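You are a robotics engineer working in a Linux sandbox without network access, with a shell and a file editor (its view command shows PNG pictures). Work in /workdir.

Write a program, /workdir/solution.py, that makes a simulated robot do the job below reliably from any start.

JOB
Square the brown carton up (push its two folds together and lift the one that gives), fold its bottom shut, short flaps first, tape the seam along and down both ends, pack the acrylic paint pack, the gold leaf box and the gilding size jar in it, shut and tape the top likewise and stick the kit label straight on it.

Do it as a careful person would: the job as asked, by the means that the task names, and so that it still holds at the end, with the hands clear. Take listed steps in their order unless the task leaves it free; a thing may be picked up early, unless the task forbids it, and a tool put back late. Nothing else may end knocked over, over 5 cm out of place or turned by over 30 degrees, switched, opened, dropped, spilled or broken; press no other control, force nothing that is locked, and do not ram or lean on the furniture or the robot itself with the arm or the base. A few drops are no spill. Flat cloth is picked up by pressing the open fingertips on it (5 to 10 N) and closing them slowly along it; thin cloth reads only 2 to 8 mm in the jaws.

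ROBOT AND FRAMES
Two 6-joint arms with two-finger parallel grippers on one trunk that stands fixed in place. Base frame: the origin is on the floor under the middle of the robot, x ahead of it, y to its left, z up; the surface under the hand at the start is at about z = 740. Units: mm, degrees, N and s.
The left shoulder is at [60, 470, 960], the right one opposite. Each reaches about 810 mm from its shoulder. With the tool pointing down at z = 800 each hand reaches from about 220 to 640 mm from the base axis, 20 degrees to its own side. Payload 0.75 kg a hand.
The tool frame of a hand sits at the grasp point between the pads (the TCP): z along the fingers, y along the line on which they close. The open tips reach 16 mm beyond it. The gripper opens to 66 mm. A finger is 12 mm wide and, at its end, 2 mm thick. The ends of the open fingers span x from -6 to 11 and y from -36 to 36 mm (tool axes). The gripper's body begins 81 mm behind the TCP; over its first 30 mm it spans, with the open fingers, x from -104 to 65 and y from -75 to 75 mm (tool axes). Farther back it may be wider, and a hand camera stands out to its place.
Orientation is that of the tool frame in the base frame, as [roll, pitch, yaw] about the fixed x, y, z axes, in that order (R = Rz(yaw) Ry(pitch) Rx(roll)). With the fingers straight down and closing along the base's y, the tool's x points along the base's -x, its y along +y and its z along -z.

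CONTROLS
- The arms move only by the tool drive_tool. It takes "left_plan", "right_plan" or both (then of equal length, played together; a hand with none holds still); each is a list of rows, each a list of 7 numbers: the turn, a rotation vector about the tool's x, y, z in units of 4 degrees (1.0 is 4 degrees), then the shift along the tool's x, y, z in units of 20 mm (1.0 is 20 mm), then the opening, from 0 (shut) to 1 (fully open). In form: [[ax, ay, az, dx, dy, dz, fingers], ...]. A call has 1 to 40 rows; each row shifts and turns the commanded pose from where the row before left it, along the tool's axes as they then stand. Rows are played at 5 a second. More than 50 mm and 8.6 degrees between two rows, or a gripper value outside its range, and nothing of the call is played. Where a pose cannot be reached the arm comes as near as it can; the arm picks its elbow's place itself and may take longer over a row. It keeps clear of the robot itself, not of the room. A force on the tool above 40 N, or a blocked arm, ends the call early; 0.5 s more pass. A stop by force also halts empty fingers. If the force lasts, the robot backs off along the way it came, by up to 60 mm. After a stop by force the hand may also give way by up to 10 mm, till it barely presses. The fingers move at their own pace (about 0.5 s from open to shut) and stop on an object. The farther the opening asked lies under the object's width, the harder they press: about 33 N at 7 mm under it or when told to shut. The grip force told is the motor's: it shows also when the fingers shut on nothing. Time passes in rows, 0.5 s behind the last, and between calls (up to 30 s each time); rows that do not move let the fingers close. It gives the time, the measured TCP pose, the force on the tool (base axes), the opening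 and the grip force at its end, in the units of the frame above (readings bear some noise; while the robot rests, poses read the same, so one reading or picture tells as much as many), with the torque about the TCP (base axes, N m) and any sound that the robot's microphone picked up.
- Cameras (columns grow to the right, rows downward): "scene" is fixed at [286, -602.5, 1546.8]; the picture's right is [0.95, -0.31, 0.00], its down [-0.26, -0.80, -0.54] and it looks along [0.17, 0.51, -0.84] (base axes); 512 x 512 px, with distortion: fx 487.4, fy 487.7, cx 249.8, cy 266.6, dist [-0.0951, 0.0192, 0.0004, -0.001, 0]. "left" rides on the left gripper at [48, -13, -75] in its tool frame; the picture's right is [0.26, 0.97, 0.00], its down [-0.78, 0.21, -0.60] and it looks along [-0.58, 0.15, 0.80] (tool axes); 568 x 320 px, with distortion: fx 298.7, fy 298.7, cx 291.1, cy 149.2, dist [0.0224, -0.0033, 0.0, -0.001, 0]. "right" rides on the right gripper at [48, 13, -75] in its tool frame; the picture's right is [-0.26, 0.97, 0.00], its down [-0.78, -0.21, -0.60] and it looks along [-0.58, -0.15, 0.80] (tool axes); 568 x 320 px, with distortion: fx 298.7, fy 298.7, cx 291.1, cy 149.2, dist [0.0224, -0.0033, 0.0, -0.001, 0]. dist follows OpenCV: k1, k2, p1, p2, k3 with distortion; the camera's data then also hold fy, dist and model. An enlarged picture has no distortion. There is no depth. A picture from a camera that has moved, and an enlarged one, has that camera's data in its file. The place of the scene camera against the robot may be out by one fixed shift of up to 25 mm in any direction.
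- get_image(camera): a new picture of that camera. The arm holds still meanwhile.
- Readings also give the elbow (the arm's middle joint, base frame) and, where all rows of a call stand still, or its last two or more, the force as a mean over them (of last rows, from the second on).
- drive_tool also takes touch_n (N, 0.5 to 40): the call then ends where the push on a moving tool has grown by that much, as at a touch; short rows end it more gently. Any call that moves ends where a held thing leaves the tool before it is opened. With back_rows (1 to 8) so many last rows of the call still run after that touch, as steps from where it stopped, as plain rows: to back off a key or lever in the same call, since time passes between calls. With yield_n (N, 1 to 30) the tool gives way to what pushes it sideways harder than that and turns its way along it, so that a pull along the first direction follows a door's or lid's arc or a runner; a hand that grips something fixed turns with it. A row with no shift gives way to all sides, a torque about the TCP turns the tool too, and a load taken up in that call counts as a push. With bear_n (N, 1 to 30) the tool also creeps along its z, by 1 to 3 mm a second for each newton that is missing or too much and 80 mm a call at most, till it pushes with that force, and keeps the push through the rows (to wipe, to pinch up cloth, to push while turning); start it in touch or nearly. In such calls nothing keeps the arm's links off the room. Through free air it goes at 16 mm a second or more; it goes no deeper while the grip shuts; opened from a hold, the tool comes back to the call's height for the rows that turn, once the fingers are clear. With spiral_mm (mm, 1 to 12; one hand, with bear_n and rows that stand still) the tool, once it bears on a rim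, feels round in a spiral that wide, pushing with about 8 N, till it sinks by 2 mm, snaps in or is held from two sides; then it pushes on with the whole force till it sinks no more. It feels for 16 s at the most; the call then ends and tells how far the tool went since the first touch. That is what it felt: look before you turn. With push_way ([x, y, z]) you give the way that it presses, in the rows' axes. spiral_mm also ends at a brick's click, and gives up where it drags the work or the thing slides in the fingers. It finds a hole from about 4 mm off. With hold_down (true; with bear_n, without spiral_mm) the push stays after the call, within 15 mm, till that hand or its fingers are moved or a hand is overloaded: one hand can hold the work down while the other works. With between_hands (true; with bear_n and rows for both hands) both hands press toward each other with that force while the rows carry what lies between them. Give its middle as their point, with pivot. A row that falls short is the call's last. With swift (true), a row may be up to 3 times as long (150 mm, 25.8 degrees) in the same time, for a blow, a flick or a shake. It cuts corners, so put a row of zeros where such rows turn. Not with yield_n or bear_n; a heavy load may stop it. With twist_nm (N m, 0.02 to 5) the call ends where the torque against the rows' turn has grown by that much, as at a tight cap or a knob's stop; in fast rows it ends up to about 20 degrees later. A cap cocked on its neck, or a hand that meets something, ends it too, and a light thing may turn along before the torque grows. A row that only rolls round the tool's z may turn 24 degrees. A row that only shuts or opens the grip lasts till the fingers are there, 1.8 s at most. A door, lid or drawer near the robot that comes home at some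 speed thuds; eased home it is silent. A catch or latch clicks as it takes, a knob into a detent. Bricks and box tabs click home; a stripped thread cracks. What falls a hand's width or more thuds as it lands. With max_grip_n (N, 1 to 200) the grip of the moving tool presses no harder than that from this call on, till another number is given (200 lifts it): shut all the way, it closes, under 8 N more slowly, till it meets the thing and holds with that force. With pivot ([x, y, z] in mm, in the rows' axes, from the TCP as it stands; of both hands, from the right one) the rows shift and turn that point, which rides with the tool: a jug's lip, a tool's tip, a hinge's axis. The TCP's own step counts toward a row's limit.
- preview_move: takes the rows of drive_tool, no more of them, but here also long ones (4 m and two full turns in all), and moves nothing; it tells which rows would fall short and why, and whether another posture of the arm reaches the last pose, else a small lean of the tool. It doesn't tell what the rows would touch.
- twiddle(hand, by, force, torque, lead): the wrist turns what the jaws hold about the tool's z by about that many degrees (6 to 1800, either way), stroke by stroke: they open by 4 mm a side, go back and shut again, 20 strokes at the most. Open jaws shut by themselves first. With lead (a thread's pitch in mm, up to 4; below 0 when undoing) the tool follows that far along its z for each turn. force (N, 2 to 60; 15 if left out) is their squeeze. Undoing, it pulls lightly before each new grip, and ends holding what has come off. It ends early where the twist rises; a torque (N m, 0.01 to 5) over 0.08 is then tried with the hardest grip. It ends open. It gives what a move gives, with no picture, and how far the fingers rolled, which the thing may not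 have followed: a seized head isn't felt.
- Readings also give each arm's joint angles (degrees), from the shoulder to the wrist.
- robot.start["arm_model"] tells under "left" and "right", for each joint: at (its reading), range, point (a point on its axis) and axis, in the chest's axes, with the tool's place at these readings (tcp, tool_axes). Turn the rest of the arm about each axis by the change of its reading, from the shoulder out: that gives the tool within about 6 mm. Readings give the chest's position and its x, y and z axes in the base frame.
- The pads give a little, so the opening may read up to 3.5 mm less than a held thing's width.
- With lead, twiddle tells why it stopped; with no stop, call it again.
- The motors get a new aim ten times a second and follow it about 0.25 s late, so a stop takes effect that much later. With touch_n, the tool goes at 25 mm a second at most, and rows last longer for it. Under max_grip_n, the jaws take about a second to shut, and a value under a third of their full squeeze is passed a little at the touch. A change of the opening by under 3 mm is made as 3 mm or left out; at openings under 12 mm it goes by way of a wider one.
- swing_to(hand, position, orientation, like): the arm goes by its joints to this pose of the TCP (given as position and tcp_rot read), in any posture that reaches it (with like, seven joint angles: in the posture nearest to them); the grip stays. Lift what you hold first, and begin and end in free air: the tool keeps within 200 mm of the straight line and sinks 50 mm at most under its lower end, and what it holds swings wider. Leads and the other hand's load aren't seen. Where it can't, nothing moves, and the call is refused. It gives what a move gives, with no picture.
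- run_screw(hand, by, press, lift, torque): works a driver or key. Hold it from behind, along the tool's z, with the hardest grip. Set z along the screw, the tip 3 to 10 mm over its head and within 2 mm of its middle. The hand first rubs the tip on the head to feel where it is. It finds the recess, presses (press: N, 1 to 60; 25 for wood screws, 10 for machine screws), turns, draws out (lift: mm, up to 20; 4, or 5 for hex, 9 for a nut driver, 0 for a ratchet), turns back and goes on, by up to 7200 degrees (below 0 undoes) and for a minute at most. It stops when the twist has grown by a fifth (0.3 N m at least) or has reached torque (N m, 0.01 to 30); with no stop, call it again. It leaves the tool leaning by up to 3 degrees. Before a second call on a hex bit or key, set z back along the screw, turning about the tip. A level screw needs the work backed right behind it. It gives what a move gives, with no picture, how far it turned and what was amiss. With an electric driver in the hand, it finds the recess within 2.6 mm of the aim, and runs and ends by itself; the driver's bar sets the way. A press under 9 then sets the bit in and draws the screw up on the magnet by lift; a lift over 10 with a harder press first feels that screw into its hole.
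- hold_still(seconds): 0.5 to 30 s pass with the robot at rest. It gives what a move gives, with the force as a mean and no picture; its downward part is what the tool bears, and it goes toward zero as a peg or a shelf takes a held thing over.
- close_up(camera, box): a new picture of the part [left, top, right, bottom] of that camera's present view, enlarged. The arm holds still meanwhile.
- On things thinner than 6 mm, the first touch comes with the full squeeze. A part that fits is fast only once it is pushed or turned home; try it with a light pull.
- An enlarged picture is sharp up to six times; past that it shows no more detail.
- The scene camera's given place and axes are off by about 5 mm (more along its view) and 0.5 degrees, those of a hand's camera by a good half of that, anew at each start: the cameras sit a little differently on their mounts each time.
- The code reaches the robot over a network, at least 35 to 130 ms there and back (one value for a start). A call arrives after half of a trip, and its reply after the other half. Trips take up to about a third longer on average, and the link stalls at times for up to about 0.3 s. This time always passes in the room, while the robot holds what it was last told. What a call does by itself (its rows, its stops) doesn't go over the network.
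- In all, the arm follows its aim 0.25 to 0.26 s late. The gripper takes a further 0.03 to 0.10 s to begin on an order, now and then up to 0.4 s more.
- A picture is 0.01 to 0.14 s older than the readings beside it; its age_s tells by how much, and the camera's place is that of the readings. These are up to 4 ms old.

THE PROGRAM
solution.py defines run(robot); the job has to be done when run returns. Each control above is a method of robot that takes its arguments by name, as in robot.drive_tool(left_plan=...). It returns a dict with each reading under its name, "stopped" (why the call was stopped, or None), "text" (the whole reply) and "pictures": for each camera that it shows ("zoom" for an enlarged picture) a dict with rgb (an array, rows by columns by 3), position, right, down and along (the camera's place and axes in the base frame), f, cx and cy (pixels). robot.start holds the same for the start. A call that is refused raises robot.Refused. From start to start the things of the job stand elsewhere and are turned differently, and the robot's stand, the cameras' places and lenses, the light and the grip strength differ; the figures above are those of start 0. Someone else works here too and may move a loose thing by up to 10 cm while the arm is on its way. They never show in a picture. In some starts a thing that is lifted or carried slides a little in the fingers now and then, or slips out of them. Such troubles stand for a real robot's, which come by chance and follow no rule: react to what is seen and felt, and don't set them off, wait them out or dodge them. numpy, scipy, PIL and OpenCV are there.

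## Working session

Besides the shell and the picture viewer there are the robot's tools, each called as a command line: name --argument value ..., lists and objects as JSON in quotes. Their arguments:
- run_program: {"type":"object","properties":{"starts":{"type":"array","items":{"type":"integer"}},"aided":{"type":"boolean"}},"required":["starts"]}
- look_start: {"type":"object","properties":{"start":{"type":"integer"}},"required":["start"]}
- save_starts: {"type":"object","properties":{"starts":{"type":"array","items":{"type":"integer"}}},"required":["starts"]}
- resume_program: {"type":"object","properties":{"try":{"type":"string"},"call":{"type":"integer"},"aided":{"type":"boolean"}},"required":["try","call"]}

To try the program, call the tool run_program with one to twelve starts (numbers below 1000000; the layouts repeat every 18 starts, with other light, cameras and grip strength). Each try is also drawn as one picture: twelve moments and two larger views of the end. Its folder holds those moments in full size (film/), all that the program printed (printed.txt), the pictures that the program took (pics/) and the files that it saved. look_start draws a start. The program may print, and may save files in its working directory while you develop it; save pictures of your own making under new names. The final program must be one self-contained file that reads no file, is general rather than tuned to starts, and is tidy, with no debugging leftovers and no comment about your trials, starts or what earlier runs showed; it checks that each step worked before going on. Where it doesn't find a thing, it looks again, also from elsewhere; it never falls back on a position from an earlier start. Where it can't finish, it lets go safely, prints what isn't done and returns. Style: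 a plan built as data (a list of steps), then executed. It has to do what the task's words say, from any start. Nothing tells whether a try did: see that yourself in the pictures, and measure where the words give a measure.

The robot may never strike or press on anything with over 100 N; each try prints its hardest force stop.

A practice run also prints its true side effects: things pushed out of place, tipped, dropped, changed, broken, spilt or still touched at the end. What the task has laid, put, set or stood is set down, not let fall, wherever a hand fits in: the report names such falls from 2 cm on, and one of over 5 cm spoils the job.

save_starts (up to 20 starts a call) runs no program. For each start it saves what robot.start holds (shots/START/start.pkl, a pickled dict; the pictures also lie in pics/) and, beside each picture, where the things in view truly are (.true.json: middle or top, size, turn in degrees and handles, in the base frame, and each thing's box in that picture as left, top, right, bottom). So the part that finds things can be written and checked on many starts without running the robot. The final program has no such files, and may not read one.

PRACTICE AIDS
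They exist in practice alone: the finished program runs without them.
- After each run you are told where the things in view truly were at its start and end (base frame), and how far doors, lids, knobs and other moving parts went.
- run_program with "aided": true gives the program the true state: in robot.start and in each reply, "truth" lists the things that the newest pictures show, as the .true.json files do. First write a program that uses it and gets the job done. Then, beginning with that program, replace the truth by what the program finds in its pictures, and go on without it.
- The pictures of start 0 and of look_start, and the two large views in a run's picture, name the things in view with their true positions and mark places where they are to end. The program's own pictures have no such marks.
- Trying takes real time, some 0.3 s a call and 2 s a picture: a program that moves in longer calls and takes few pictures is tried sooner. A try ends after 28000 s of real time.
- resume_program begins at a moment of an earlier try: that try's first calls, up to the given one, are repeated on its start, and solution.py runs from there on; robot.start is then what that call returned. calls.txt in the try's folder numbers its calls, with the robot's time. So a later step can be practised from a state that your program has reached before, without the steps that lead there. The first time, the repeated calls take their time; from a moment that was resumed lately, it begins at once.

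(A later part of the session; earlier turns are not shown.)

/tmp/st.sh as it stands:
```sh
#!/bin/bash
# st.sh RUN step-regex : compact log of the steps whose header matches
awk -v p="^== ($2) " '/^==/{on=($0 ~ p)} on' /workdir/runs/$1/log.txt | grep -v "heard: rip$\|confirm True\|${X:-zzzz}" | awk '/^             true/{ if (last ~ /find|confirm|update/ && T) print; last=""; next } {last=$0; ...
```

```bash
cd /workdir; sed -n 340,620p src/s5_steps.py
```

```text
        start, end = way[0], way[-1]
        bends = np.r_[np.linspace(first, last + (last - first) * .8, 8), last]
        return {"near": [key(start, first, .6, 55), key(start, first, .6, 35)],
                "take": [key(start, first, .6, pace=10), key(start, first), key(start, first, rows=5)],
                "move": [key(start, angle, rows=3) for angle in bends]
                + [key(pose, last, pace=12) for pose in way[1:]],
                "leave": [key(end, last, .5, rows=3), key(end, last, .5, 55)]}

    return best_of(carry_move(job, goal, way, *([legs(side, style, way) for style in FLAP_STYLES]
                                                for side in (1, -1)))
                   for way in level_ways(carton.pose, goal.pose))


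def lift_move(job, carton, goal):
    """Both hands squeeze the short walls, lift the carton and set it down as the goal has it."""
    start, end = carton.pose, goal.pose
    swivel = wrap(heading(end) - heading(start))
    tip = turn_of(invert(rot_z(swivel) @ start) @ end)[0]
    shares = np.linspace(0, 1, 9)
    poses = rot_z(shares * swivel) @ start @ rot_x(shares * tip)
    poses[:, :3, 3] = origin(blend(start, end, np.minimum(2 * shares, 1)))
    poses[:, 2, 3] = TABLE + 180 if abs(tip) > 45 else start[2, 3] + 20
    ups = [pose[2, :3].round() for pose in (start, end)]
    spot = np.clip(ups[0] + ups[1], -1, 1) * (0, 24, 28)
    left = math.copysign(1, start[1, 0])
    way = np.array([start, *poses, end])

    def ways(side):
        level = shift(*(spot + side * (LENGTH / 2 + 6) * X)) @ aim(90 + 90 * side, 0)
        for *leans, roll in itertools.product((0, 16, -16), (0, 16, -16), (0, 180)):
            hands = level @ rot_y(np.interp(np.r_[0, shares, 1], (0, 1), leans)) @ rot_z(roll)
            yield carrying(Hold(hands, .72, -side * 14 * X), way)

    return carry_move(job, carton, way, ways(left), ways(-left))


def relocate(job, mover, goals, work, what):
    """Bring the carton to the first of the goals that leaves room for `work`."""
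    def option(goal):
        planned = work(job, goal.upright())
        if planned.spare <= 0:
            return planned, planned
        move = mover(job, job.scene.carton, goal)
        return move._replace(limit=min(move.limit, planned.spare)), planned

    move, planned = best_of(map(option, goals), lambda pair: pair[0].spare)
    make_way(job, feasible(move, what), planned)
    goal = move.cartons[-1]
    move = job.reach(job.scene.carton, lambda: mover(job, job.scene.carton, goal), what)
    carry(job, move, pinched=mover is tow_move)


def turning_places(scene):
    nearest = max(355, scene.near_edge + 55)
    return [(x, y, toward) for toward in (90, 102) for x in (nearest, nearest + 25)
            for y in (-100, -60, -140, -20, -180)]


def sealing_places(scene):
    nearest = max(370, scene.near_edge + 62)
    return [(x, y, toward) for toward in (124, 122, 126, 120, 128) for x in (nearest, nearest + 15)
            for y in (-145, -130, -160)]


def packing_places(scene):
    nearest = max(335, scene.near_edge + 55)
    return [(x, y, toward) for x in (nearest, nearest + 20) for y in (-20, 10, -50, 40) for toward in (90, 102)]


def tip_move(job, carton, places):
    return best_of(lift_move(job, carton, carton.tipped().moved_to(*p)) for p in places)


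def set_carton(job, standing, places, work):
    """Set the carton down at one of the places, standing or lying as asked. If that takes a quarter
    turn, its top goes away from the robot."""
    carton = job.scene.carton
    turned = carton if carton.stands == standing else carton.tipped()
    relocate(job, lift_move, [turned.moved_to(*p) for p in places(job.scene)], work, "turn the carton")


def standing_move(job, carton):
    return tip_move(job, carton, packing_places(job.scene)[:6])


# ---------------------------------------------------------------------------- squaring up

OVERBEND = 132.0
PRISING = ((82, 29), (88, 34), (76, 39))    # the finger's slope and its squeeze, try by try
GAPING = 15.0       # angle between the walls from which the jaws fit round the raised fold
# Angles between the walls as the carton is opened, each with its share of the squeeze.
OPENING = {"squeeze": ((FLAT, .15), (FLAT, .5), (FLAT, 1)),
           "lift": ((5, 1), (10, 1), (18, .75), (30, .48)),
           "open": ((42, .27), (54, .15), (66, .11), (66, .11)),
           "ease": ((54, .08), (42, .04), (30, 0), (22, 0))}
STRADDLE = 30.0     # how far from the fold a fingertip presses on the top wall


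def backing_legs(carton, stages, roll):
    """A fingertip on the table backs the left fold, with a push for each angle between the walls."""
    base = carton.base

    def key(angle=carton.shear, push=0, press=5, off=0, up=0, **how):
        dip = 54 - max(0, angle - 40) * .17
        return Key(base @ shift(0, LENGTH / 2 + 1 + off, 1.5 + up) @ aim(-80, dip, roll), 0,
                   -push * base[:3, 1] - press * Z, **how)

    last = list(stages.values())[-1][-1][0]
    return {"near": [key(press=0, off=20, up=60), key(press=0, off=16, up=13)],
            "down": [key(press=0, off=6, rows=4), key(off=6, rows=2)],
            "touch": [key(rows=4)],
            **{name: [key(*stage, rows=2) for stage in own] for name, own in stages.items()},
            "leave": [key(last, press=0, off=off, up=up, rows=2) for off, up in ((8, 0), (20, 40), (20, 90))]
            if last < 45 else
            [key(last, press=0), key(last, press=0, off=60, up=60), key(40, press=0, off=130, up=170)]}


def prising_legs(carton, stages, dip, roll):
    """A fingertip feels for the table and lifts the right fold. The finger stands so steeply that its
    back meets the upper layer of card and cannot ride over it."""
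    base = carton.base

    def key(angle=carton.shear, push=0, press=0, off=0, up=0, **how):
        low = np.interp(angle, (11, 30), (-2.2, 2))
        spot = shift(0, -LENGTH / 2 - 2 - off - WIDTH * cos(angle), low + WIDTH * sin(angle) + up)
        return Key(base @ spot @ aim(80, np.interp(angle, (11, 45), (dip, 54)), roll), 0,
                   push * base[:3, 1] - press * Z, **how)

    last = stages["ease"][-1][0]
    return {"near": [key(FLAT, off=20, up=60), key(FLAT, off=20, up=12)],
            "down": [key(FLAT, off=18, up=-3, rows=4), key(FLAT, press=3, off=18, up=-3, rows=2)],
            "touch": [key(off=-1, rows=8)],
            **{name: [key(*stage, rows=3) for stage in own] for name, own in stages.items()},
            "leave": [key(last, off=16, rows=3), key(last, off=30, up=40), key(last, off=30, up=90)]}


def straddling_legs(carton, rise, dip, roll):
    """The open jaws straddle the raised fold, push it upright and press it over."""
    base = carton.base

    def key(angle, push=0, press=0, wider=0, out=0, rows=3):
        slope = np.interp(angle, (70, OVERBEND), (dip, max(dip, 64)))
        wedge = max(angle, slope)
        width = min(JAWS, (STRADDLE * sin(wedge) + CARD * (1 + cos(wedge))) / cos(wedge - slope))
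        spot = shift(0, STRADDLE - LENGTH / 2 - WIDTH * cos(angle) - width / 2 * sin(slope),
                     2 * CARD + WIDTH * sin(angle) - width / 2 * cos(slope))
        return Key(base @ spot @ aim(82, slope, roll) @ back(out), min(1, (width + wider) / JAWS),
                   push * base[:3, 1] - press * Z, rows=rows)

    first = carton.shear
    return {"near": [key(first, wider=20, out=out, rows=1) for out in (70, 40)],
            "down": [key(first, wider=20), key(first, wider=20, rows=1)],
            "touch": [key(first)],
            "lift": [key(angle, push, 2) for angle, push in rise],
            "hold": [key(88, 3, 22)],
            "bend": [key(angle, 0, press) for angle, press in ((100, 20), (110, 15), (120, 9), (OVERBEND, 4))],
            "leave": [key(angle, rows=2) for angle in range(124, 85, -9)]
            + [key(88, wider=12, out=15), key(88, wider=12, out=70)]}


def shearing_move(job, carton, widest, stages, ways):
    """The left hand backs the carton while the right one shears it in the best of the ways."""
    room = work_room(job.scene)
    cartons = tuple(Carton.lying(carton.base, angle) for angle in np.linspace(carton.shear, widest, 6))
    move = Move((), cartons).heeding(room)
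    if move.spare <= 0:
        return move
    backs = (backing_legs(carton, stages, roll) for roll in (80, -100))
    return move._replace(tracks=(best_track(job.left, backs, room), best_track(job.right, ways, room)))


def opening_move(job, carton):
    dip, squeeze = PRISING[job.retries % len(PRISING)]
    stages = {name: [(max(angle, carton.shear), share * squeeze) for angle, share in own]
              for name, own in OPENING.items()}
    return shearing_move(job, carton, 66, stages, (prising_legs(carton, stages, dip, roll) for roll in (-80, 100)))


def square_move(job, carton):
    rise = [(angle, 3) for angle in np.linspace(carton.shear, 88, 7)[1:]]
    return shearing_move(job, carton, OVERBEND, {"lift": rise},
                         (straddling_legs(carton, rise, dip, roll) for dip in (54, 64) for roll in (-90, 90)))


def erecting_move(job, carton):
    """All that it still takes to open the carton, square it and stand it up, to rate the place."""
    move = opening_move(job, carton) if carton.shear < GAPING else Move(())
    if move.spare > 0:
        squaring = square_move(job, Carton.lying(carton.base, max(carton.shear, 22)))
        move = Move(move.tracks + squaring.tracks, squaring.cartons, squaring.limit)
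    if move.spare > 0:
        stood = tip_move(job, Carton.lying(carton.base, 90), sealing_places(job.scene)[:2])
        move = move._replace(limit=min(move.limit, stood.spare))
    return move


def lay_carton_ready(job):
    """Both hands slide the flat carton into place. Till both can get at it, one of them fetches it."""
    scene, nearest = job.scene, max(335, job.scene.near_edge + 75)

    def misplacement(base):
        x, y, _ = origin(base)
        return math.hypot(x - 385, y + 125, 4 * heading(base)) + 5 * max(0, nearest - x)

    for count in range(3):
        if count >= job.retries - 1 and drag_move(job, scene.carton, scene.carton).spare > FAIR:
            break
        carry(job, job.reach(scene.carton, lambda: fetch_move(job, scene.carton, misplacement), "fetch the carton"))
        job.eyes.find(scene.carton)
    bases = [shift(nearest + x, y, TABLE) @ rot_z(turn) for x, y, turn in
             itertools.product((0, 20, 40, 60), range(-260, -19, 10), range(-24, 25, 12))]
    relocate(job, drag_move, [Carton.lying(base, FLAT) for base in sorted(bases, key=misplacement)],
             erecting_move, "square the carton")


def open_carton(job):
    """Push the two folds together and lift the right one, which gives."""
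    carton, rig = job.scene.carton, job.rig

    def span():
        return np.linalg.norm(origin(job.left.pose) - origin(job.right.pose))

    if carton.shear >= GAPING:
        return
    left, right = job.reach(carton, lambda: opening_move(job, carton), "open the carton").tracks
    job.play("down", left, right)
    right = right.shifted(-job.right.miss * Z)
    job.play("touch", left, right)
    across = carton.base[:3, 1]
    left, right = (track.shifted(-(track.arm.miss @ across) * across) for track in (left, right))
    job.play("squeeze", left, right)
    require(all(arm.miss @ unit(arm.push) > -10 for arm in rig.arms), "a finger has slipped off its fold")
    flat = span()
    job.play("lift", left, right)
    if span() > flat - 6:
        for name in ("lift", "squeeze"):
            rig.play(left[name].reversed(), right[name].reversed())
        raise Trouble("the fold does not give")
    job.play("open", left, right)
    job.scene.carton = Carton.lying(carton.base, 25)
    rig.wait(2)
    job.play("ease", left, right)
    job.play("leave", left, right)


def square_carton(job):
    """The walls spring back, so they are bent well past square."""
    carton = job.scene.carton
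    left, right = job.reach(carton, lambda: square_move(job, carton), "square the carton").tracks
    for name in ("down", "touch", "lift"):
        job.play(name, left, right)
    job.scene.carton = Carton.lying(carton.base, 90)
    job.play("hold", right)
    job.play("leave", left)
    job.play("bend", right)
    job.rig.wait(8)
    job.play("leave", right)


# ---------------------------------------------------------------------------- flaps

SHORT_REST = 76.0
HARDEST = 200       # squeeze


def short_flap_move(job, carton):
    """Each hand pushes its short flap in and well past flat, so that it stays nearly flat."""
    way = ((15, 60, 0), (30, 60, 1), (45, 60, 2), (60, 58, 2), (75, 55, 3),
           (90, 52, 3), (105, 48, 4), (120, 44, 4), (130, 42, 5))

    def legs(end, dip):
        first = min(carton.flaps[0, LEFT if end > 0 else RIGHT], 0)

        def key(angle, radius, force=0, out=0, up=0, rows=1):
            flap = carton.pose @ shift(end * LENGTH / 2, 15, SHORT_HINGE) @ rot_y(-end * angle)
            done = np.clip((angle - 30) / 80, 0, 1)
            pose = carton.pose @ rot_x(-5 * done) @ aim(90 + 90 * end, dip + (64 - dip) * done, 90 * end)
            pose[:3, 3] = place(flap, (end * (5.5 + out), 0, radius)) + up * Z
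            return Key(pose, 0, -end * force * flap[:3, 0], rows=rows)

        return {"near": [key(first, 60, out=25 - first, up=40), key(first, 60, out=22)],
```

```bash
cd /workdir; sed -n 620,850p src/s5_steps.py
```

```text
        return {"near": [key(first, 60, out=25 - first, up=40), key(first, 60, out=22)],
                "fold": [key(*point, rows=3) for point in ((first, 60), (first / 2, 60), *way)],
                "leave": [key(angle, radius, out=3, rows=2) for angle, radius, _ in way[:3:-1]]
                + [key(45, 60, out=70)]}

    room = work_room(job.scene)
    return Move(tuple(best_track(arm, (legs(arm.side, dip) for dip in (40, 50, 58)), room)
                      for arm in job.rig.arms))


def fold_short_flaps(job):
    carton = job.scene.carton
    move = job.reach(carton, lambda: short_flap_move(job, carton), "fold the short flaps")
    job.play("fold", *move.tracks)
    job.scene.carton = carton.with_flaps((LEFT, RIGHT), SHORT_REST)
    job.rig.wait(20)
    job.play("leave", *move.tracks)


def top_of(carton):
    return carton.pose @ shift(z=LONG_HINGE)


# How steeply a hand takes a flap, and which way up. A steep hand on the near flap would bar the far one.
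FLAP_STYLES = list(itertools.product((28, 45, 60), (180, 0)))
NEAR_STYLES = list(itertools.product((28, 20, 33), (0, 180)))


def flap_grip(pose, side, angle, pitch, roll):
    """The hand on a long flap's side edge: on the near flap from the left (side 1) or on the far
    one from the right (side -1)."""
    return (pose @ shift(0, side * WIDTH / 2, LONG_HINGE) @ rot_x(side * angle)
            @ shift(side * 84, side * CARD / 2, 52) @ aim(90 + 90 * side, pitch, roll))


def long_flap_legs(carton, side, last, pitch, roll, from_above):
    first = carton.flaps[0, NEAR if side > 0 else FAR]

    def key(angle, grip, out=0, up=0, **how):
        return Key(shift(z=up) @ flap_grip(carton.pose, side, angle, pitch, roll) @ back(out), grip, **how)

    return {"near": [key(first, .5, *((0, off - 5) if from_above else (off, 0))) for off in (55, 40)],
            "in": [key(first, .5, pace=10)],
            "shut": [key(first, 0), key(first, 0, rows=5)],
            "fold": [key(angle, 0) for angle in np.linspace(first, last, 18)[1:]],
            "leave": [key(last, .22, rows=3), key(last, .22, 55)]}


def closing_move(job, carton):
    """Tracks to hold the short flaps, fold the near and the far flap and cover both."""
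    top, room = top_of(carton), work_room(job.scene)

    def holding(up, press=0, dip=90, **how):
        return Key(top @ shift(0, -25, up) @ aim(-90, dip), 1, -press * Z, **how)

    def covering(across, up, press=0, grip=1, rows=4):
        return Key(top @ shift(62, across, up) @ aim(168, 48), grip, -press * Z, rows=rows)

    above = holding(100, dip=72)
    hold = {"near": [above, holding(35)], "press": [holding(-9, 2, pace=8)],
            "leave": [holding(35, pace=15), above]}
    cover = {"near": [covering(10, 100), covering(10, 75, rows=1)],
             "catch": [covering(10, 52), covering(10, 38, 1), covering(8, 27, 2, .94)],
             "press": [covering(6, 12, 5, .84), covering(3, 6, 14, .76), covering(0, 9, 32, .76, 5)]}
    near, far = (first_fair(Track(arm, long_flap_legs(carton, arm.side, last, *style, from_above), room)
                            for style in styles for from_above in (False, True))
                 for arm, last, styles in ((job.left, 76, NEAR_STYLES), (job.right, 66, FLAP_STYLES)))
    return Move((Track(job.right, hold, room), near, far, Track(job.left, cover, room)))


def check_pinch(*arms):
    require(all(1 < arm.width < 6 for arm in arms), "the jaws have missed a flap")


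def fold_long_flaps(job):
    """The left hand stays on the flaps, which would spring open without it."""
    scene = job.scene

    def fold(track, wall, angle):
        job.play("in", track)
        job.play("shut", track, max_grip_n=HARDEST)
        check_pinch(track.arm)
        job.play("fold", track)
        scene.carton = scene.carton.with_flaps([wall], angle)

    def plan():
        """Long flaps that lean in already keep the short ones down."""
        tracks = closing_move(job, scene.carton).tracks
        return Move(tracks[1:] if scene.carton.flaps[0, [NEAR, FAR]].max() > 25 else tracks)

    def anew(index):
        """Folding shifts the carton, so each further track is planned after a glance."""
        job.eyes.update(scene.carton)
        track = feasible(closing_move(job, scene.carton).tracks[index], "fold the long flaps", AT_A_PINCH)
        job.approach(track)
        return track

    *holds, near, _, _ = job.reach(scene.carton, plan, "fold the long flaps").tracks
    job.holds_flaps = True
    for hold in holds:
        job.play("press", hold)
    fold(near, NEAR, 76)
    scene.carton = scene.carton.with_flaps((LEFT, RIGHT), 88)
    for hold in holds:
        job.play("leave", hold)
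    far = anew(2)
    fold(far, FAR, 66)
    job.play("leave", near)
    scene.carton = scene.carton.with_flaps([NEAR], SPRUNG)
    cover = anew(3)
    job.play("catch", cover)
    job.play("leave", far)
    job.play("press", cover)
    scene.carton = scene.carton.with_flaps(range(4), 90)


def cover_flaps(job):
    """Set the left hand on flaps that are shut."""
    cover = feasible(closing_move(job, job.scene.carton).tracks[-1], "hold the flaps down")
    job.approach(cover)
    job.play("catch", cover)
    job.play("press", cover)


SPREAD, SPREAD_REST = -70.0, -32.0


def spread_move(job, carton, walls):
    """The hands push two opposite flaps outward from within, one against the other."""
    angles = np.linspace(0, SPREAD, 8)

    def legs(side, wall, dip, roll):
        def key(angle, force=0, off=0, up=0, **how):
            flap = carton.with_flaps([wall], angle).boxes()[3 * wall + 1].pose
            pose = carton.pose @ aim(90 + 90 * side, dip, roll)
            pose[:3, 3] = place(flap, (0, CARD / 2 + 6 + off, 15)) + up * Z
            return Key(pose, 0, -force * flap[:3, 1], **how)

        clear = 14 + FLAP * sin(max(0, carton.flaps[0, wall]))
        return {"near": [key(0, off=clear, up=70), key(0, off=clear)],
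                "spread": [key(angle, min(7, -angle / 7), rows=3) for angle in angles],
                "leave": [key(angle, off=3, rows=2) for angle in angles[:2:-1]]
                + [key(angles[3], off=12, up=70)]}

    room = work_room(job.scene)
    styles = ((62, 0), (62, 180)) if NEAR in walls else ((78, 90), (78, -90))
    return Move(tuple(best_track(arm, (legs(arm.side, wall, *style) for style in styles), room)
                      for arm, wall in zip(job.rig.arms, walls)),
                tuple(carton.with_flaps(walls, angle) for angle in angles[::2])).heeding(room)


def spread_flaps(job, walls):
    carton = job.scene.carton
    move = job.reach(carton, lambda: spread_move(job, carton, walls), "spread the flaps")
    job.play("spread", *move.tracks)
    job.scene.carton = carton.with_flaps(walls, SPREAD_REST)
    job.rig.wait(5)
    job.play("leave", *move.tracks)


# ---------------------------------------------------------------------------- taping

# Angles between fingers and handle: for taping, and once the gun has sagged against the palm.
GUN_DIPS, SAGGED_DIP = (45.0, 50.0, 55.0), 33.0
TAB = 36.0      # how far down each end the roller goes


def gun_grip(dip):
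    """The hand in the gun's frame. The pads' middle is on the handle's axis, or else the gun
    would swivel whenever it yields in the jaws."""
    return shift(-40, -18, 0) @ aim(0, dip, 180) @ shift(z=PADS)


def gun_grasp(arm, dip):
    sagged, gun = invert(gun_grip(SAGGED_DIP)), invert(gun_grip(dip))
    load = Load(np.vstack([place_balls(each, GUN_BALLS) for each in (sagged, gun)]),
                GUN_WEIGHT, place(gun, (5, -10, 0)), place(gun, ROLLER))
    return Grasp(arm, gun_grip(dip), 21.8, .55, HARDEST, load)


def stroke_legs(carton, dip, bite):
    """The gun's nose is laid against the near wall, which undoes any sag. The roller then goes up
    the right end, along the seam and down the left end, and the gun tips forward to cut the tape.

    The gun yields in the jaws, so the roller is aimed `bite` deep into the ends; at the left end,
    the yielding takes it lower and nearer than it is aimed.
    """
    top, corner = top_of(carton) @ shift(z=CARD / 2), LENGTH / 2 + CARD
    side, grip, sag = corner + ROLLER_RADIUS, gun_grip(dip), 3.2 * (dip - SAGGED_DIP)

    def key(along, up, slant, push=0, press=0, across=0, aside=0, **how):
        gun = top @ shift(along, across, up) @ rot_y(-slant) @ rot_x(-90) @ shift(*-ROLLER)
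        return Key(gun @ grip, 0, top[:3, :3] @ (push, -aside, -press), **how)

    def seating(off, up=-20, along=-80, **how):
        return key(along, up, -85, across=WIDTH / 2 + CARD + GUN_HEIGHT + ROLLER[2] + off, **how)

    def left_end(slant, push=5, away=-bite):
        blade = (rot_y(-slant) @ rot_x(-90))[0, :3] @ (BLADE - ROLLER)
        up = np.interp(slant, (-155, -120), (18, 10)) - TAB
        return key(corner + max(ROLLER_RADIUS, -blade) + away, up, slant, -push, across=-6, pace=3)

    rising = bite + 5 - side
    return {
        "near": [seating(sag + 20, 30), seating(sag + 12)],
        "seat": [seating(0, aside=1, pace=6), seating(0, aside=1, rows=3)],
        "round": [seating(20), seating(20, along=-side - 35), key(-side - 35, -30, -85, across=40),
                  key(-side - 20, -TAB, -85)],
        "start": [key(-side, -TAB, -85, pace=6), key(rising, -TAB, -85, 8, rows=6),
                  key(rising, -6, -90, 8, pace=4)]
        + [key(along - corner, up, -90, push, press, rows=2) for along, up, push, press in (
            (0, 8, 3, 0), (1, 18, 2, 0), (3, 28, 1, 0), (14, 26, 0, 0), (23, 15, 0, 8))]
        + [key(-50, ROLLER_RADIUS, -89, 1, 8, pace=6), key(0, ROLLER_RADIUS, -94, 0, 8, pace=8)],
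        "finish": [key(30, ROLLER_RADIUS, -95, 2, 8, pace=8)]
        + [key(*point, pace=4) for point in (
            (corner - 4, ROLLER_RADIUS, -130, 2, 5), (corner + 8, 11, -136, 2, 4), (side + 6, 2, -142, 1, 2),
            (side + 4, -6, -146, 0, 2), (side - bite, -10, -155, -5, 2, -6))]
        + [left_end(slant) for slant in range(-155, -117, 3)],
        "leave": [left_end(-118, 0, 40)._replace(pace=8), key(side + 45, 20, -115)]}


def stroke_move(job, carton):
    scene = job.scene

    def option(dip):
        grasp = gun_grasp(job.right, dip)
        load = replace(grasp.load, balls=place_balls(invert(grasp.pose), GUN_BALLS))
        return Move((Track(job.right, stroke_legs(carton, dip, 7 + 3 * (job.retries % 2)),
                           scene.room(scene.carton, scene.gun, *scene.items), load=load),), grasp=grasp), dip

    return best_of(map(option, GUN_DIPS), lambda pair: min(2 * pair[0].spare, AMPLE))
```

```bash
cd /workdir; cat src/s6_main.py; ls runs | tail -14
```

```text
# ---------------------------------------------------------------------------- checks

def seen_carton(job):
    job.eyes.find(job.scene.carton)
    return job.scene.carton


def is_squared(carton):
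    return abs(carton.shear - 90) < 13


def lies_ready(job):
    carton = seen_carton(job)
    return is_squared(carton) or erecting_move(job, carton).spare > 0


def is_open(job):
    return seen_carton(job).shear >= GAPING


def is_square(job):
    return is_squared(seen_carton(job))


def is_set(job, standing, work):
    carton = seen_carton(job)
    return carton.stands == standing and work(job, carton).spare > 0


def stands_for_sealing(job):
    return is_set(job, True, sealing_move)


def is_turned(job):
    return is_set(job, False, standing_move) or job.scene.carton.stands_on_bottom


def is_top_up(job):
    return is_set(job, True, packing_move) and job.scene.carton.stands_on_bottom


def flaps_within(job, walls, least, most):
    angles = seen_carton(job).flaps[0, list(walls)]
    return least < angles.min() and angles.max() < most


def is_shut(job):
    """Whether all flaps are down; a hand that holds them has to bear on both sides of the seam."""
    if not flaps_within(job, range(4), 70, 100):
        return False
    _, across, up = place(invert(top_of(job.scene.carton)), origin(job.left.pose))
    return job.left.is_free or (abs(across) < 19 and 0 < up < 20)


def is_taped(job):
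    seen_carton(job)
    return not job.holds_flaps and all(tape_shows(job, arm) for arm in job.rig.arms) and is_shut(job)


def gun_is_back(job):
    return job.held is None and job.scene.gun.name not in job.homes


def is_packed(job, index):
    seen_carton(job)
    item = job.scene.items[index]
    return item.slot is not None and item_shows(job, item)


def is_labelled(job):
    seen_carton(job)
    skew = label_skew(job)
    return skew is not None and abs(skew) < 10


def hands_are_clear(job):
    return all(gaps(arm.body(), job.scene.boxes()) > 20 for arm in job.rig.arms)


# ---------------------------------------------------------------------------- the plan

class Step(NamedTuple):
    name: str
    do: Callable
    check: Callable
    anchor: bool = False    # after a setback, the work goes on from the last anchor


def sealing(end):
    return [Step(f"fold the short {end} flaps", fold_short_flaps,
                 partial(flaps_within, walls=(LEFT, RIGHT), least=55, most=100)),
            Step(f"fold the long {end} flaps", fold_long_flaps, is_shut),
            Step(f"tape the {end}", tape_seam, is_taped),
            Step("have the tape gun back in its place", return_gun, gun_is_back, anchor=True)]


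def spreading(kind, walls):
    return Step(f"spread the {kind} flaps", partial(spread_flaps, walls=walls),
                partial(flaps_within, walls=walls, least=-90, most=-12))


PLAN = [
    Step("find the things", lambda job: job.eyes.survey(), lambda job: not job.scene.unseen, anchor=True),
    Step("lay the flat carton ready", lay_carton_ready, lies_ready, anchor=True),
    Step("push its folds together and lift the one that gives", open_carton, is_open),
    Step("square the carton up", square_carton, is_square),
    Step("stand it bottom up", partial(set_carton, standing=True, places=sealing_places, work=sealing_move),
         stands_for_sealing, anchor=True),
    *sealing("bottom"),
    Step("lay it on its side", partial(set_carton, standing=False, places=turning_places, work=standing_move),
         is_turned, anchor=True),
    Step("stand it top up", partial(set_carton, standing=True, places=packing_places, work=packing_move),
         is_top_up),
    spreading("long", (NEAR, FAR)),
    spreading("short", (LEFT, RIGHT)),
    *(Step(f"pack the {item.name}", partial(pack_item, index=index), partial(is_packed, index=index))
      for index, item in enumerate(Scene().items)),
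    Step("draw it over for taping", tow_to_sealing, stands_for_sealing, anchor=True),
    *sealing("top"),
    Step("make room for the label", make_room_for_label, partial(is_set, standing=True, work=label_move),
         anchor=True),
    Step("stick the label on", stick_label, is_labelled),
    Step("take the hands clear", clear_hands, hands_are_clear, anchor=True),
]
MOST_RETRIES = 5


def work_through(job, plan):
    """Carry out the steps, going back after setbacks; returns those that are not done."""
    index, begun, retries = 0, 0, [0] * len(plan)
    while index < len(plan):
        step, job.retries = plan[index], retries[index]
        try:
            if index >= begun or not step.check(job):
                begun = max(begun, index + 1)
                step.do(job)
                require(step.check(job), "it has not worked")
            index += 1
        except (Trouble, ValueError) as trouble:
            print(f"Setback at '{step.name}': {trouble}")
            with suppress(Trouble, ValueError):
                job.let_go()
            retries[index] += 1
            if retries[index] > MOST_RETRIES or job.held:
                break
            while index and not plan[index].anchor:
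                index -= 1
    return plan[index:]


def run(robot):
    job = Job(robot)
    for step in work_through(job, PLAN):
        print("Not done:", step.name)
105_start101
106_start101
107_start114
107_start117
107_start118
107_start119
107_start120
107_start121
107_start122
107_start123
107_start124
107_start125
107_start126
107_start128
```

```bash
cd /workdir; T=1 /tmp/st.sh 107_start117 '4|5|6|7' | head -120; ls runs/107_start117 | head -80
```

```text
== 4 stand it bottom up (call 191, t 468)
 207 take l [378 -74 847] e[-2.3 -2.4 4.9] r0.6 F[-5 19 7] w47.8 | r [370 -291 845] e[-1.9 2.7 2.1] r0.5 F[3 -12 -6] w48.6
 208 move l [325 -39 896] e[0.7 2 1.1] r0.3 F[-8 17 6] w48.6 | r [453 -218 899] e[-1.6 2.2 4.6] r0.4 F[8 -12 6] w48.6
 211 find None [309/328 d0.8 n1 p3] up [365.3 -143.4 866.5] az 126.9 tilt 0 sh 89 fl [1 3 1 -3] [-1 -1 2 -1]
 true up [366 -143.9 866.3] az 126.8 tilt 0 sh 89 fl [0 0 0 -0] [0 0 2 -0]
== 5 fold the short bottom flaps (call 221, t 526)
 233 fold l [313 -97 894] e[1.2 0 3.6] r0.4 F[6 -15 3] w0.0 | r [393 -205 890] e[-1.7 2.4 -0.6] r0.5 F[-2 3 4] w0.0
 235 find None [323/400 d0.7 n2 p3] up [366 -144.4 866.5] az 127.0 tilt 0 sh 89 fl [1 76 0 76] [0 1 2 -1]
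 true up [366.5 -144.5 866.3] az 127.0 tilt 0 sh 89 fl [0 73 0 76] [0 0 1 -0]
== 6 fold the long bottom flaps (call 243, t 586)
 257 press r [387 -129 911] e[0.6 -0 2.6] r0.3 F[0 2 4] w66.0
 260 fold l [295 -93 934] e[-0.6 -1.1 2.3] r0.8 F[0 -2 4] w2.6
 261 update None [106/115 d1.6 n1 p3] up [366.3 -145.2 866.5] az 126.7 tilt 0 sh 89 fl [-1 88 76 88] [-0 1 2 0]
 true up [367.5 -144 867.6] az 126.7 tilt 1 sh 89 fl [0 89 73 88] [-1 0 1 0]
 272 fold r [441 -194 941] e[1.3 1.3 1] r0.5 F[3 2 4] w2.6
 273 update None [86/93 d2.0 n1 p3] up [362.5 -143.5 866.5] az 125.0 tilt 0 sh 89 fl [66 88 43 88] [-0 1 2 0]
 true up [363.2 -144.1 867.1] az 124.7 tilt 0 sh 88 fl [63 88 43 89] [-0 0 0 -0]
 285 catch l [319 -100 952] e[-1.3 -2.6 8.3] r0.7 F[-1 -2 8] w63.2
 287 press l [317 -91 925] e[-10.3 1.6 -0.8] r1.8 F[0 -6 12] w51.2
 287 find None [92/132 d1.4 n14 p3] up [366 -137 866.5] az 127.6 tilt 0 sh 85 fl [90 90 90 90] [-0 1 1 1]
 true up [362.6 -135.5 871.2] az 124.4 tilt 4 sh 87 fl [90 90 88 90] [4 0 -3 -0]
== 7 tape the bottom (call 298, t 692)
 309 lift r [449 -608 858] e[-0.8 -1.1 -1.5] r0.1 F[0 0 -8] w21.6
 316 seat r [367 -298 1062] e[1.3 -0.8 -4] r0.8 F[-7 -7 -8] w21.6
 317 round r [489 -280 1045] e[-0.5 -0.4 -5.2] r0.7 F[-6 -3 -5] w21.6
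 321 update None [56/82 d1.9 n6 p2] up [368.5 -135.3 866.5] az 126.4 tilt 0 sh 87 fl [90 90 90 90] [-0 1 1 1]
 true up [368.3 -132.2 871.3] az 125.0 tilt 4 sh 87 fl [90 90 89 90] [0 0 -3 -0]
 323 in_hand [105/180 p3] [-1.2 0.4 0.4 -1.8 -0.4 1.5] nominal [-141 -1 -35] seen [-134 -3 -33] true slant -85 roller [-137 -4 -34]
 heard: rip, rip
 328 start r [415 -180 1099] e[25.1 -27.3 -2.3] r5.5 F[4 -14 -2] w27.8
 329 away l [328 -92 976] e[0.6 0.6 0.5] r0.2 F[1 0 -5] w63.7
 333 press l [379 -53 925] e[-0.7 -0.3 -0.6] r0.7 F[0 -1 17] w0.0
 333 update None [51/78 d2.6 n6 p2] up [368.5 -135.3 866.5] az 126.4 tilt 0 sh 87 fl [90 90 90 90] [-0 1 1 1]
 true up [314.8 1 866.2] az 134.4 tilt 0 sh 92 fl [90 90 90 90] [0 0 1 0]
 335 in_hand [84/120 p3] [6.2 -0.4 -0 -0.4 3 2.3] nominal [-7 9 0] seen [-2 22 -3] true slant -93 roller [-0 17 -7]
 heard: snap
 341 finish r [312 5 1060] e[21.3 -12.6 -1.2] r3.6 F[4 12 0] w21.6
 348 down r [454 -609 765] e[3.3 -2.6 4.6] r0.9 F[-3 3 5] w21.6
 351 find None [222/262 d1.6 n10 p10] ly [240.4 131 818.4] x [-24.4 97 0] z [-97 -24.4 0] sh 89 fl [90 6]
 true up [280.7 144.3 863.3] az 104.3 tilt 3 sh 91 fl [90 90 90 90] [0 0 0 -0]
 381 tape_shows False (6 calls)
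!! Setback at 'tape the bottom': it has not worked
 true up [280.4 147.5 863.3] az 104.8 tilt 3 sh 91 fl [90 90 90 90] [0 0 0 0]
 389 away r [252 -258 992] e[-0.8 1 -0.3] r0.3 F[-1 0 -4] w64.5
 390 away l [130 274 965] e[0.1 0.8 -0.2] r0.4 F[2 0 -4] w66.0
 390 find None [121/144 d1.7 n12 p3] up [281.7 139.2 792.2] az 106.7 tilt 0 sh 92 fl [5 -3 -5 12] [90 90 90 90]
 true up [280.7 144.4 863.3] az 104.3 tilt 3 sh 91 fl [90 90 90 90] [0 0 0 -0]
== 4 stand it bottom up (call 397, t 966)
!! Setback at 'stand it bottom up': no room or reach to turn the carton
 true up [280.4 147.5 863.3] az 104.8 tilt 3 sh 91 fl [90 90 90 90] [0 0 0 -0]
 399 away r [152 -77 1074] e[0.8 1.5 -3.1] r0.2 F[-1 -7 -4] w64.5
 400 away l [125 243 1033] e[0.6 0.1 -0.3] r0.2 F[0 -1 -4] w66.0
 400 find None [118/152 d1.6 n6 p3] up [283.7 140.3 792.2] az 105.8 tilt 0 sh 93 fl [5 -2 -4 3] [90 90 90 90]
 true up [280.7 144.4 863.3] az 104.3 tilt 3 sh 91 fl [90 90 90 90] [0 0 0 -0]
== 4 stand it bottom up (call 408, t 995)
!! Setback at 'stand it bottom up': no room or reach to turn the carton
 true up [280.4 147.5 863.3] az 104.8 tilt 3 sh 91 fl [90 90 90 90] [0 0 0 -0]
 410 away r [152 -81 1091] e[0.4 1.5 -2.5] r0.2 F[-2 -8 -5] w64.5
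 411 away l [125 247 1048] e[0.8 0.4 0.1] r0.2 F[1 -1 -4] w66.0
 411 find None [119/150 d1.6 n16 p3] up [283.4 140 792.2] az 106.0 tilt 0 sh 93 fl [5 -2 -5 11] [90 90 90 90]
 true up [280.7 144.4 863.3] az 104.3 tilt 3 sh 91 fl [90 90 90 90] [0 0 0 -0]
== 4 stand it bottom up (call 419, t 1020)
!! Setback at 'stand it bottom up': no room or reach to turn the carton
 true up [280.4 147.5 863.3] az 104.8 tilt 3 sh 91 fl [90 90 90 90] [0 0 0 -0]
 421 away r [153 -82 1090] e[1.2 1.2 -2.8] r0.0 F[-2 -7 -5] w64.5
 422 away l [126 248 1048] e[1 1 -0.2] r0.1 F[0 1 -4] w66.0
 422 find None [117/152 d1.6 n16 p3] up [283 139.7 792.2] az 106.1 tilt 0 sh 93 fl [5 -2 -4 3] [90 90 90 90]
 true up [280.7 144.4 863.3] az 104.3 tilt 3 sh 91 fl [90 90 90 90] [0 0 0 -0]
== 4 stand it bottom up (call 430, t 1045)
!! Setback at 'stand it bottom up': no room or reach to turn the carton
 true up [280.4 147.5 863.3] az 104.8 tilt 3 sh 91 fl [90 90 90 90] [0 0 0 -0]
 432 away r [154 -82 1090] e[1.6 0.6 -2.7] r0.4 F[0 -8 -6] w64.5
 433 away l [125 248 1048] e[0.2 1.3 -0.4] r0.2 F[0 0 -4] w66.0
 433 find None [119/153 d1.6 n6 p3] up [283.3 139.9 792.2] az 105.9 tilt 0 sh 93 fl [5 -2 -4 3] [90 90 90 90]
 true up [280.7 144.4 863.3] az 104.3 tilt 3 sh 91 fl [90 90 90 90] [0 0 0 -0]
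== 4 stand it bottom up (call 441, t 1073)
!! Setback at 'stand it bottom up': no room or reach to turn the carton
 true up [280.4 147.5 863.3] az 104.8 tilt 3 sh 91 fl [90 90 90 90] [0 0 0 -0]
 443 away r [153 -81 1090] e[1.3 1.7 -3.1] r0.3 F[-1 -7 -4] w64.5
 444 away l [124 248 1048] e[0.2 1.4 0.2] r0.3 F[0 0 -5] w66.0
 444 find None [117/153 d1.6 n22 p3] up [283.2 139.7 792.2] az 106.1 tilt 0 sh 93 fl [5 -2 -4 4] [90 90 90 90]
 true up [280.7 144.4 863.3] az 104.3 tilt 3 sh 91 fl [90 90 90 90] [0 0 0 -0]
== 4 stand it bottom up (call 452, t 1098)
!! Setback at 'stand it bottom up': no room or reach to turn the carton
 true up [280.4 147.5 863.3] az 104.8 tilt 3 sh 91 fl [90 90 90 90] [0 0 0 0]
 454 away r [153 -82 1092] e[1.9 1.3 -1.9] r0.4 F[-2 -8 -6] w64.5
 455 away l [124 247 1048] e[0.6 0.8 -0.7] r0.3 F[2 0 -4] w66.0
!! Not done: stand it bottom up
!! Not done: fold the short bottom flaps
!! Not done: fold the long bottom flaps
!! Not done: tape the bottom
!! Not done: have the tape gun back in its place
!! Not done: lay it on its side
!! Not done: stand it top up
!! Not done: spread the long flaps
!! Not done: spread the short flaps
!! Not done: pack the acrylic paint pack
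!! Not done: pack the gold leaf box
!! Not done: pack the gilding size jar
!! Not done: draw it over for taping
!! Not done: fold the short top flaps
!! Not done: fold the long top flaps
!! Not done: tape the top
!! Not done: have the tape gun back in its place
!! Not done: make room for the label
!! Not done: stick the label on
!! Not done: take the hands clear
end 455 {'left': 33.5, 'right': 33.5} real 2001
calls.txt
ck01.pkl
ck02.pkl
ck03.pkl
ck04.pkl
ck05.pkl
ck06.pkl
ck07.pkl
ck99.pkl
film
film.png
log.txt
look_0071_confirm.jpg
look_0075_confirm.jpg
look_0089_find.jpg
look_0095_confirm.jpg
look_0101_confirm.jpg
look_0115_find.jpg
look_0122_confirm.jpg
look_0130_confirm.jpg
look_0140_find.jpg
look_0145_confirm.jpg
look_0152_confirm.jpg
look_0163_find.jpg
look_0172_confirm.jpg
look_0177_confirm.jpg
look_0188_find.jpg
look_0195_confirm.jpg
look_0203_confirm.jpg
look_0211_find.jpg
look_0223_confirm.jpg
look_0229_confirm.jpg
look_0235_find.jpg
look_0248_confirm.jpg
look_0253_confirm.jpg
look_0261_update.jpg
look_0273_update.jpg
look_0287_find.jpg
look_0300_confirm.jpg
look_0304_confirm.jpg
look_0321_update.jpg
look_0323_inhand.jpg
look_0333_update.jpg
look_0335_inhand.jpg
look_0351_find.jpg
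look_0381_tape_shows.jpg
look_0390_find.jpg
look_0400_find.jpg
look_0411_find.jpg
look_0422_find.jpg
look_0433_find.jpg
look_0444_find.jpg
p0000.pkl
p0004.pkl
p0006.pkl
p0007.pkl
p0010.pkl
p0012.pkl
p0014.pkl
p0016.pkl
p0018.pkl
p0020.pkl
p0022.pkl
p0024.pkl
p0026.pkl
p0028.pkl
p0032.pkl
p0035.pkl
p0037.pkl
p0040.pkl
p0042.pkl
p0044.pkl
p0047.pkl
p0049.pkl
p0052.pkl
p0055.pkl
p0057.pkl
p0059.pkl
p0061.pkl
p0063.pkl
```

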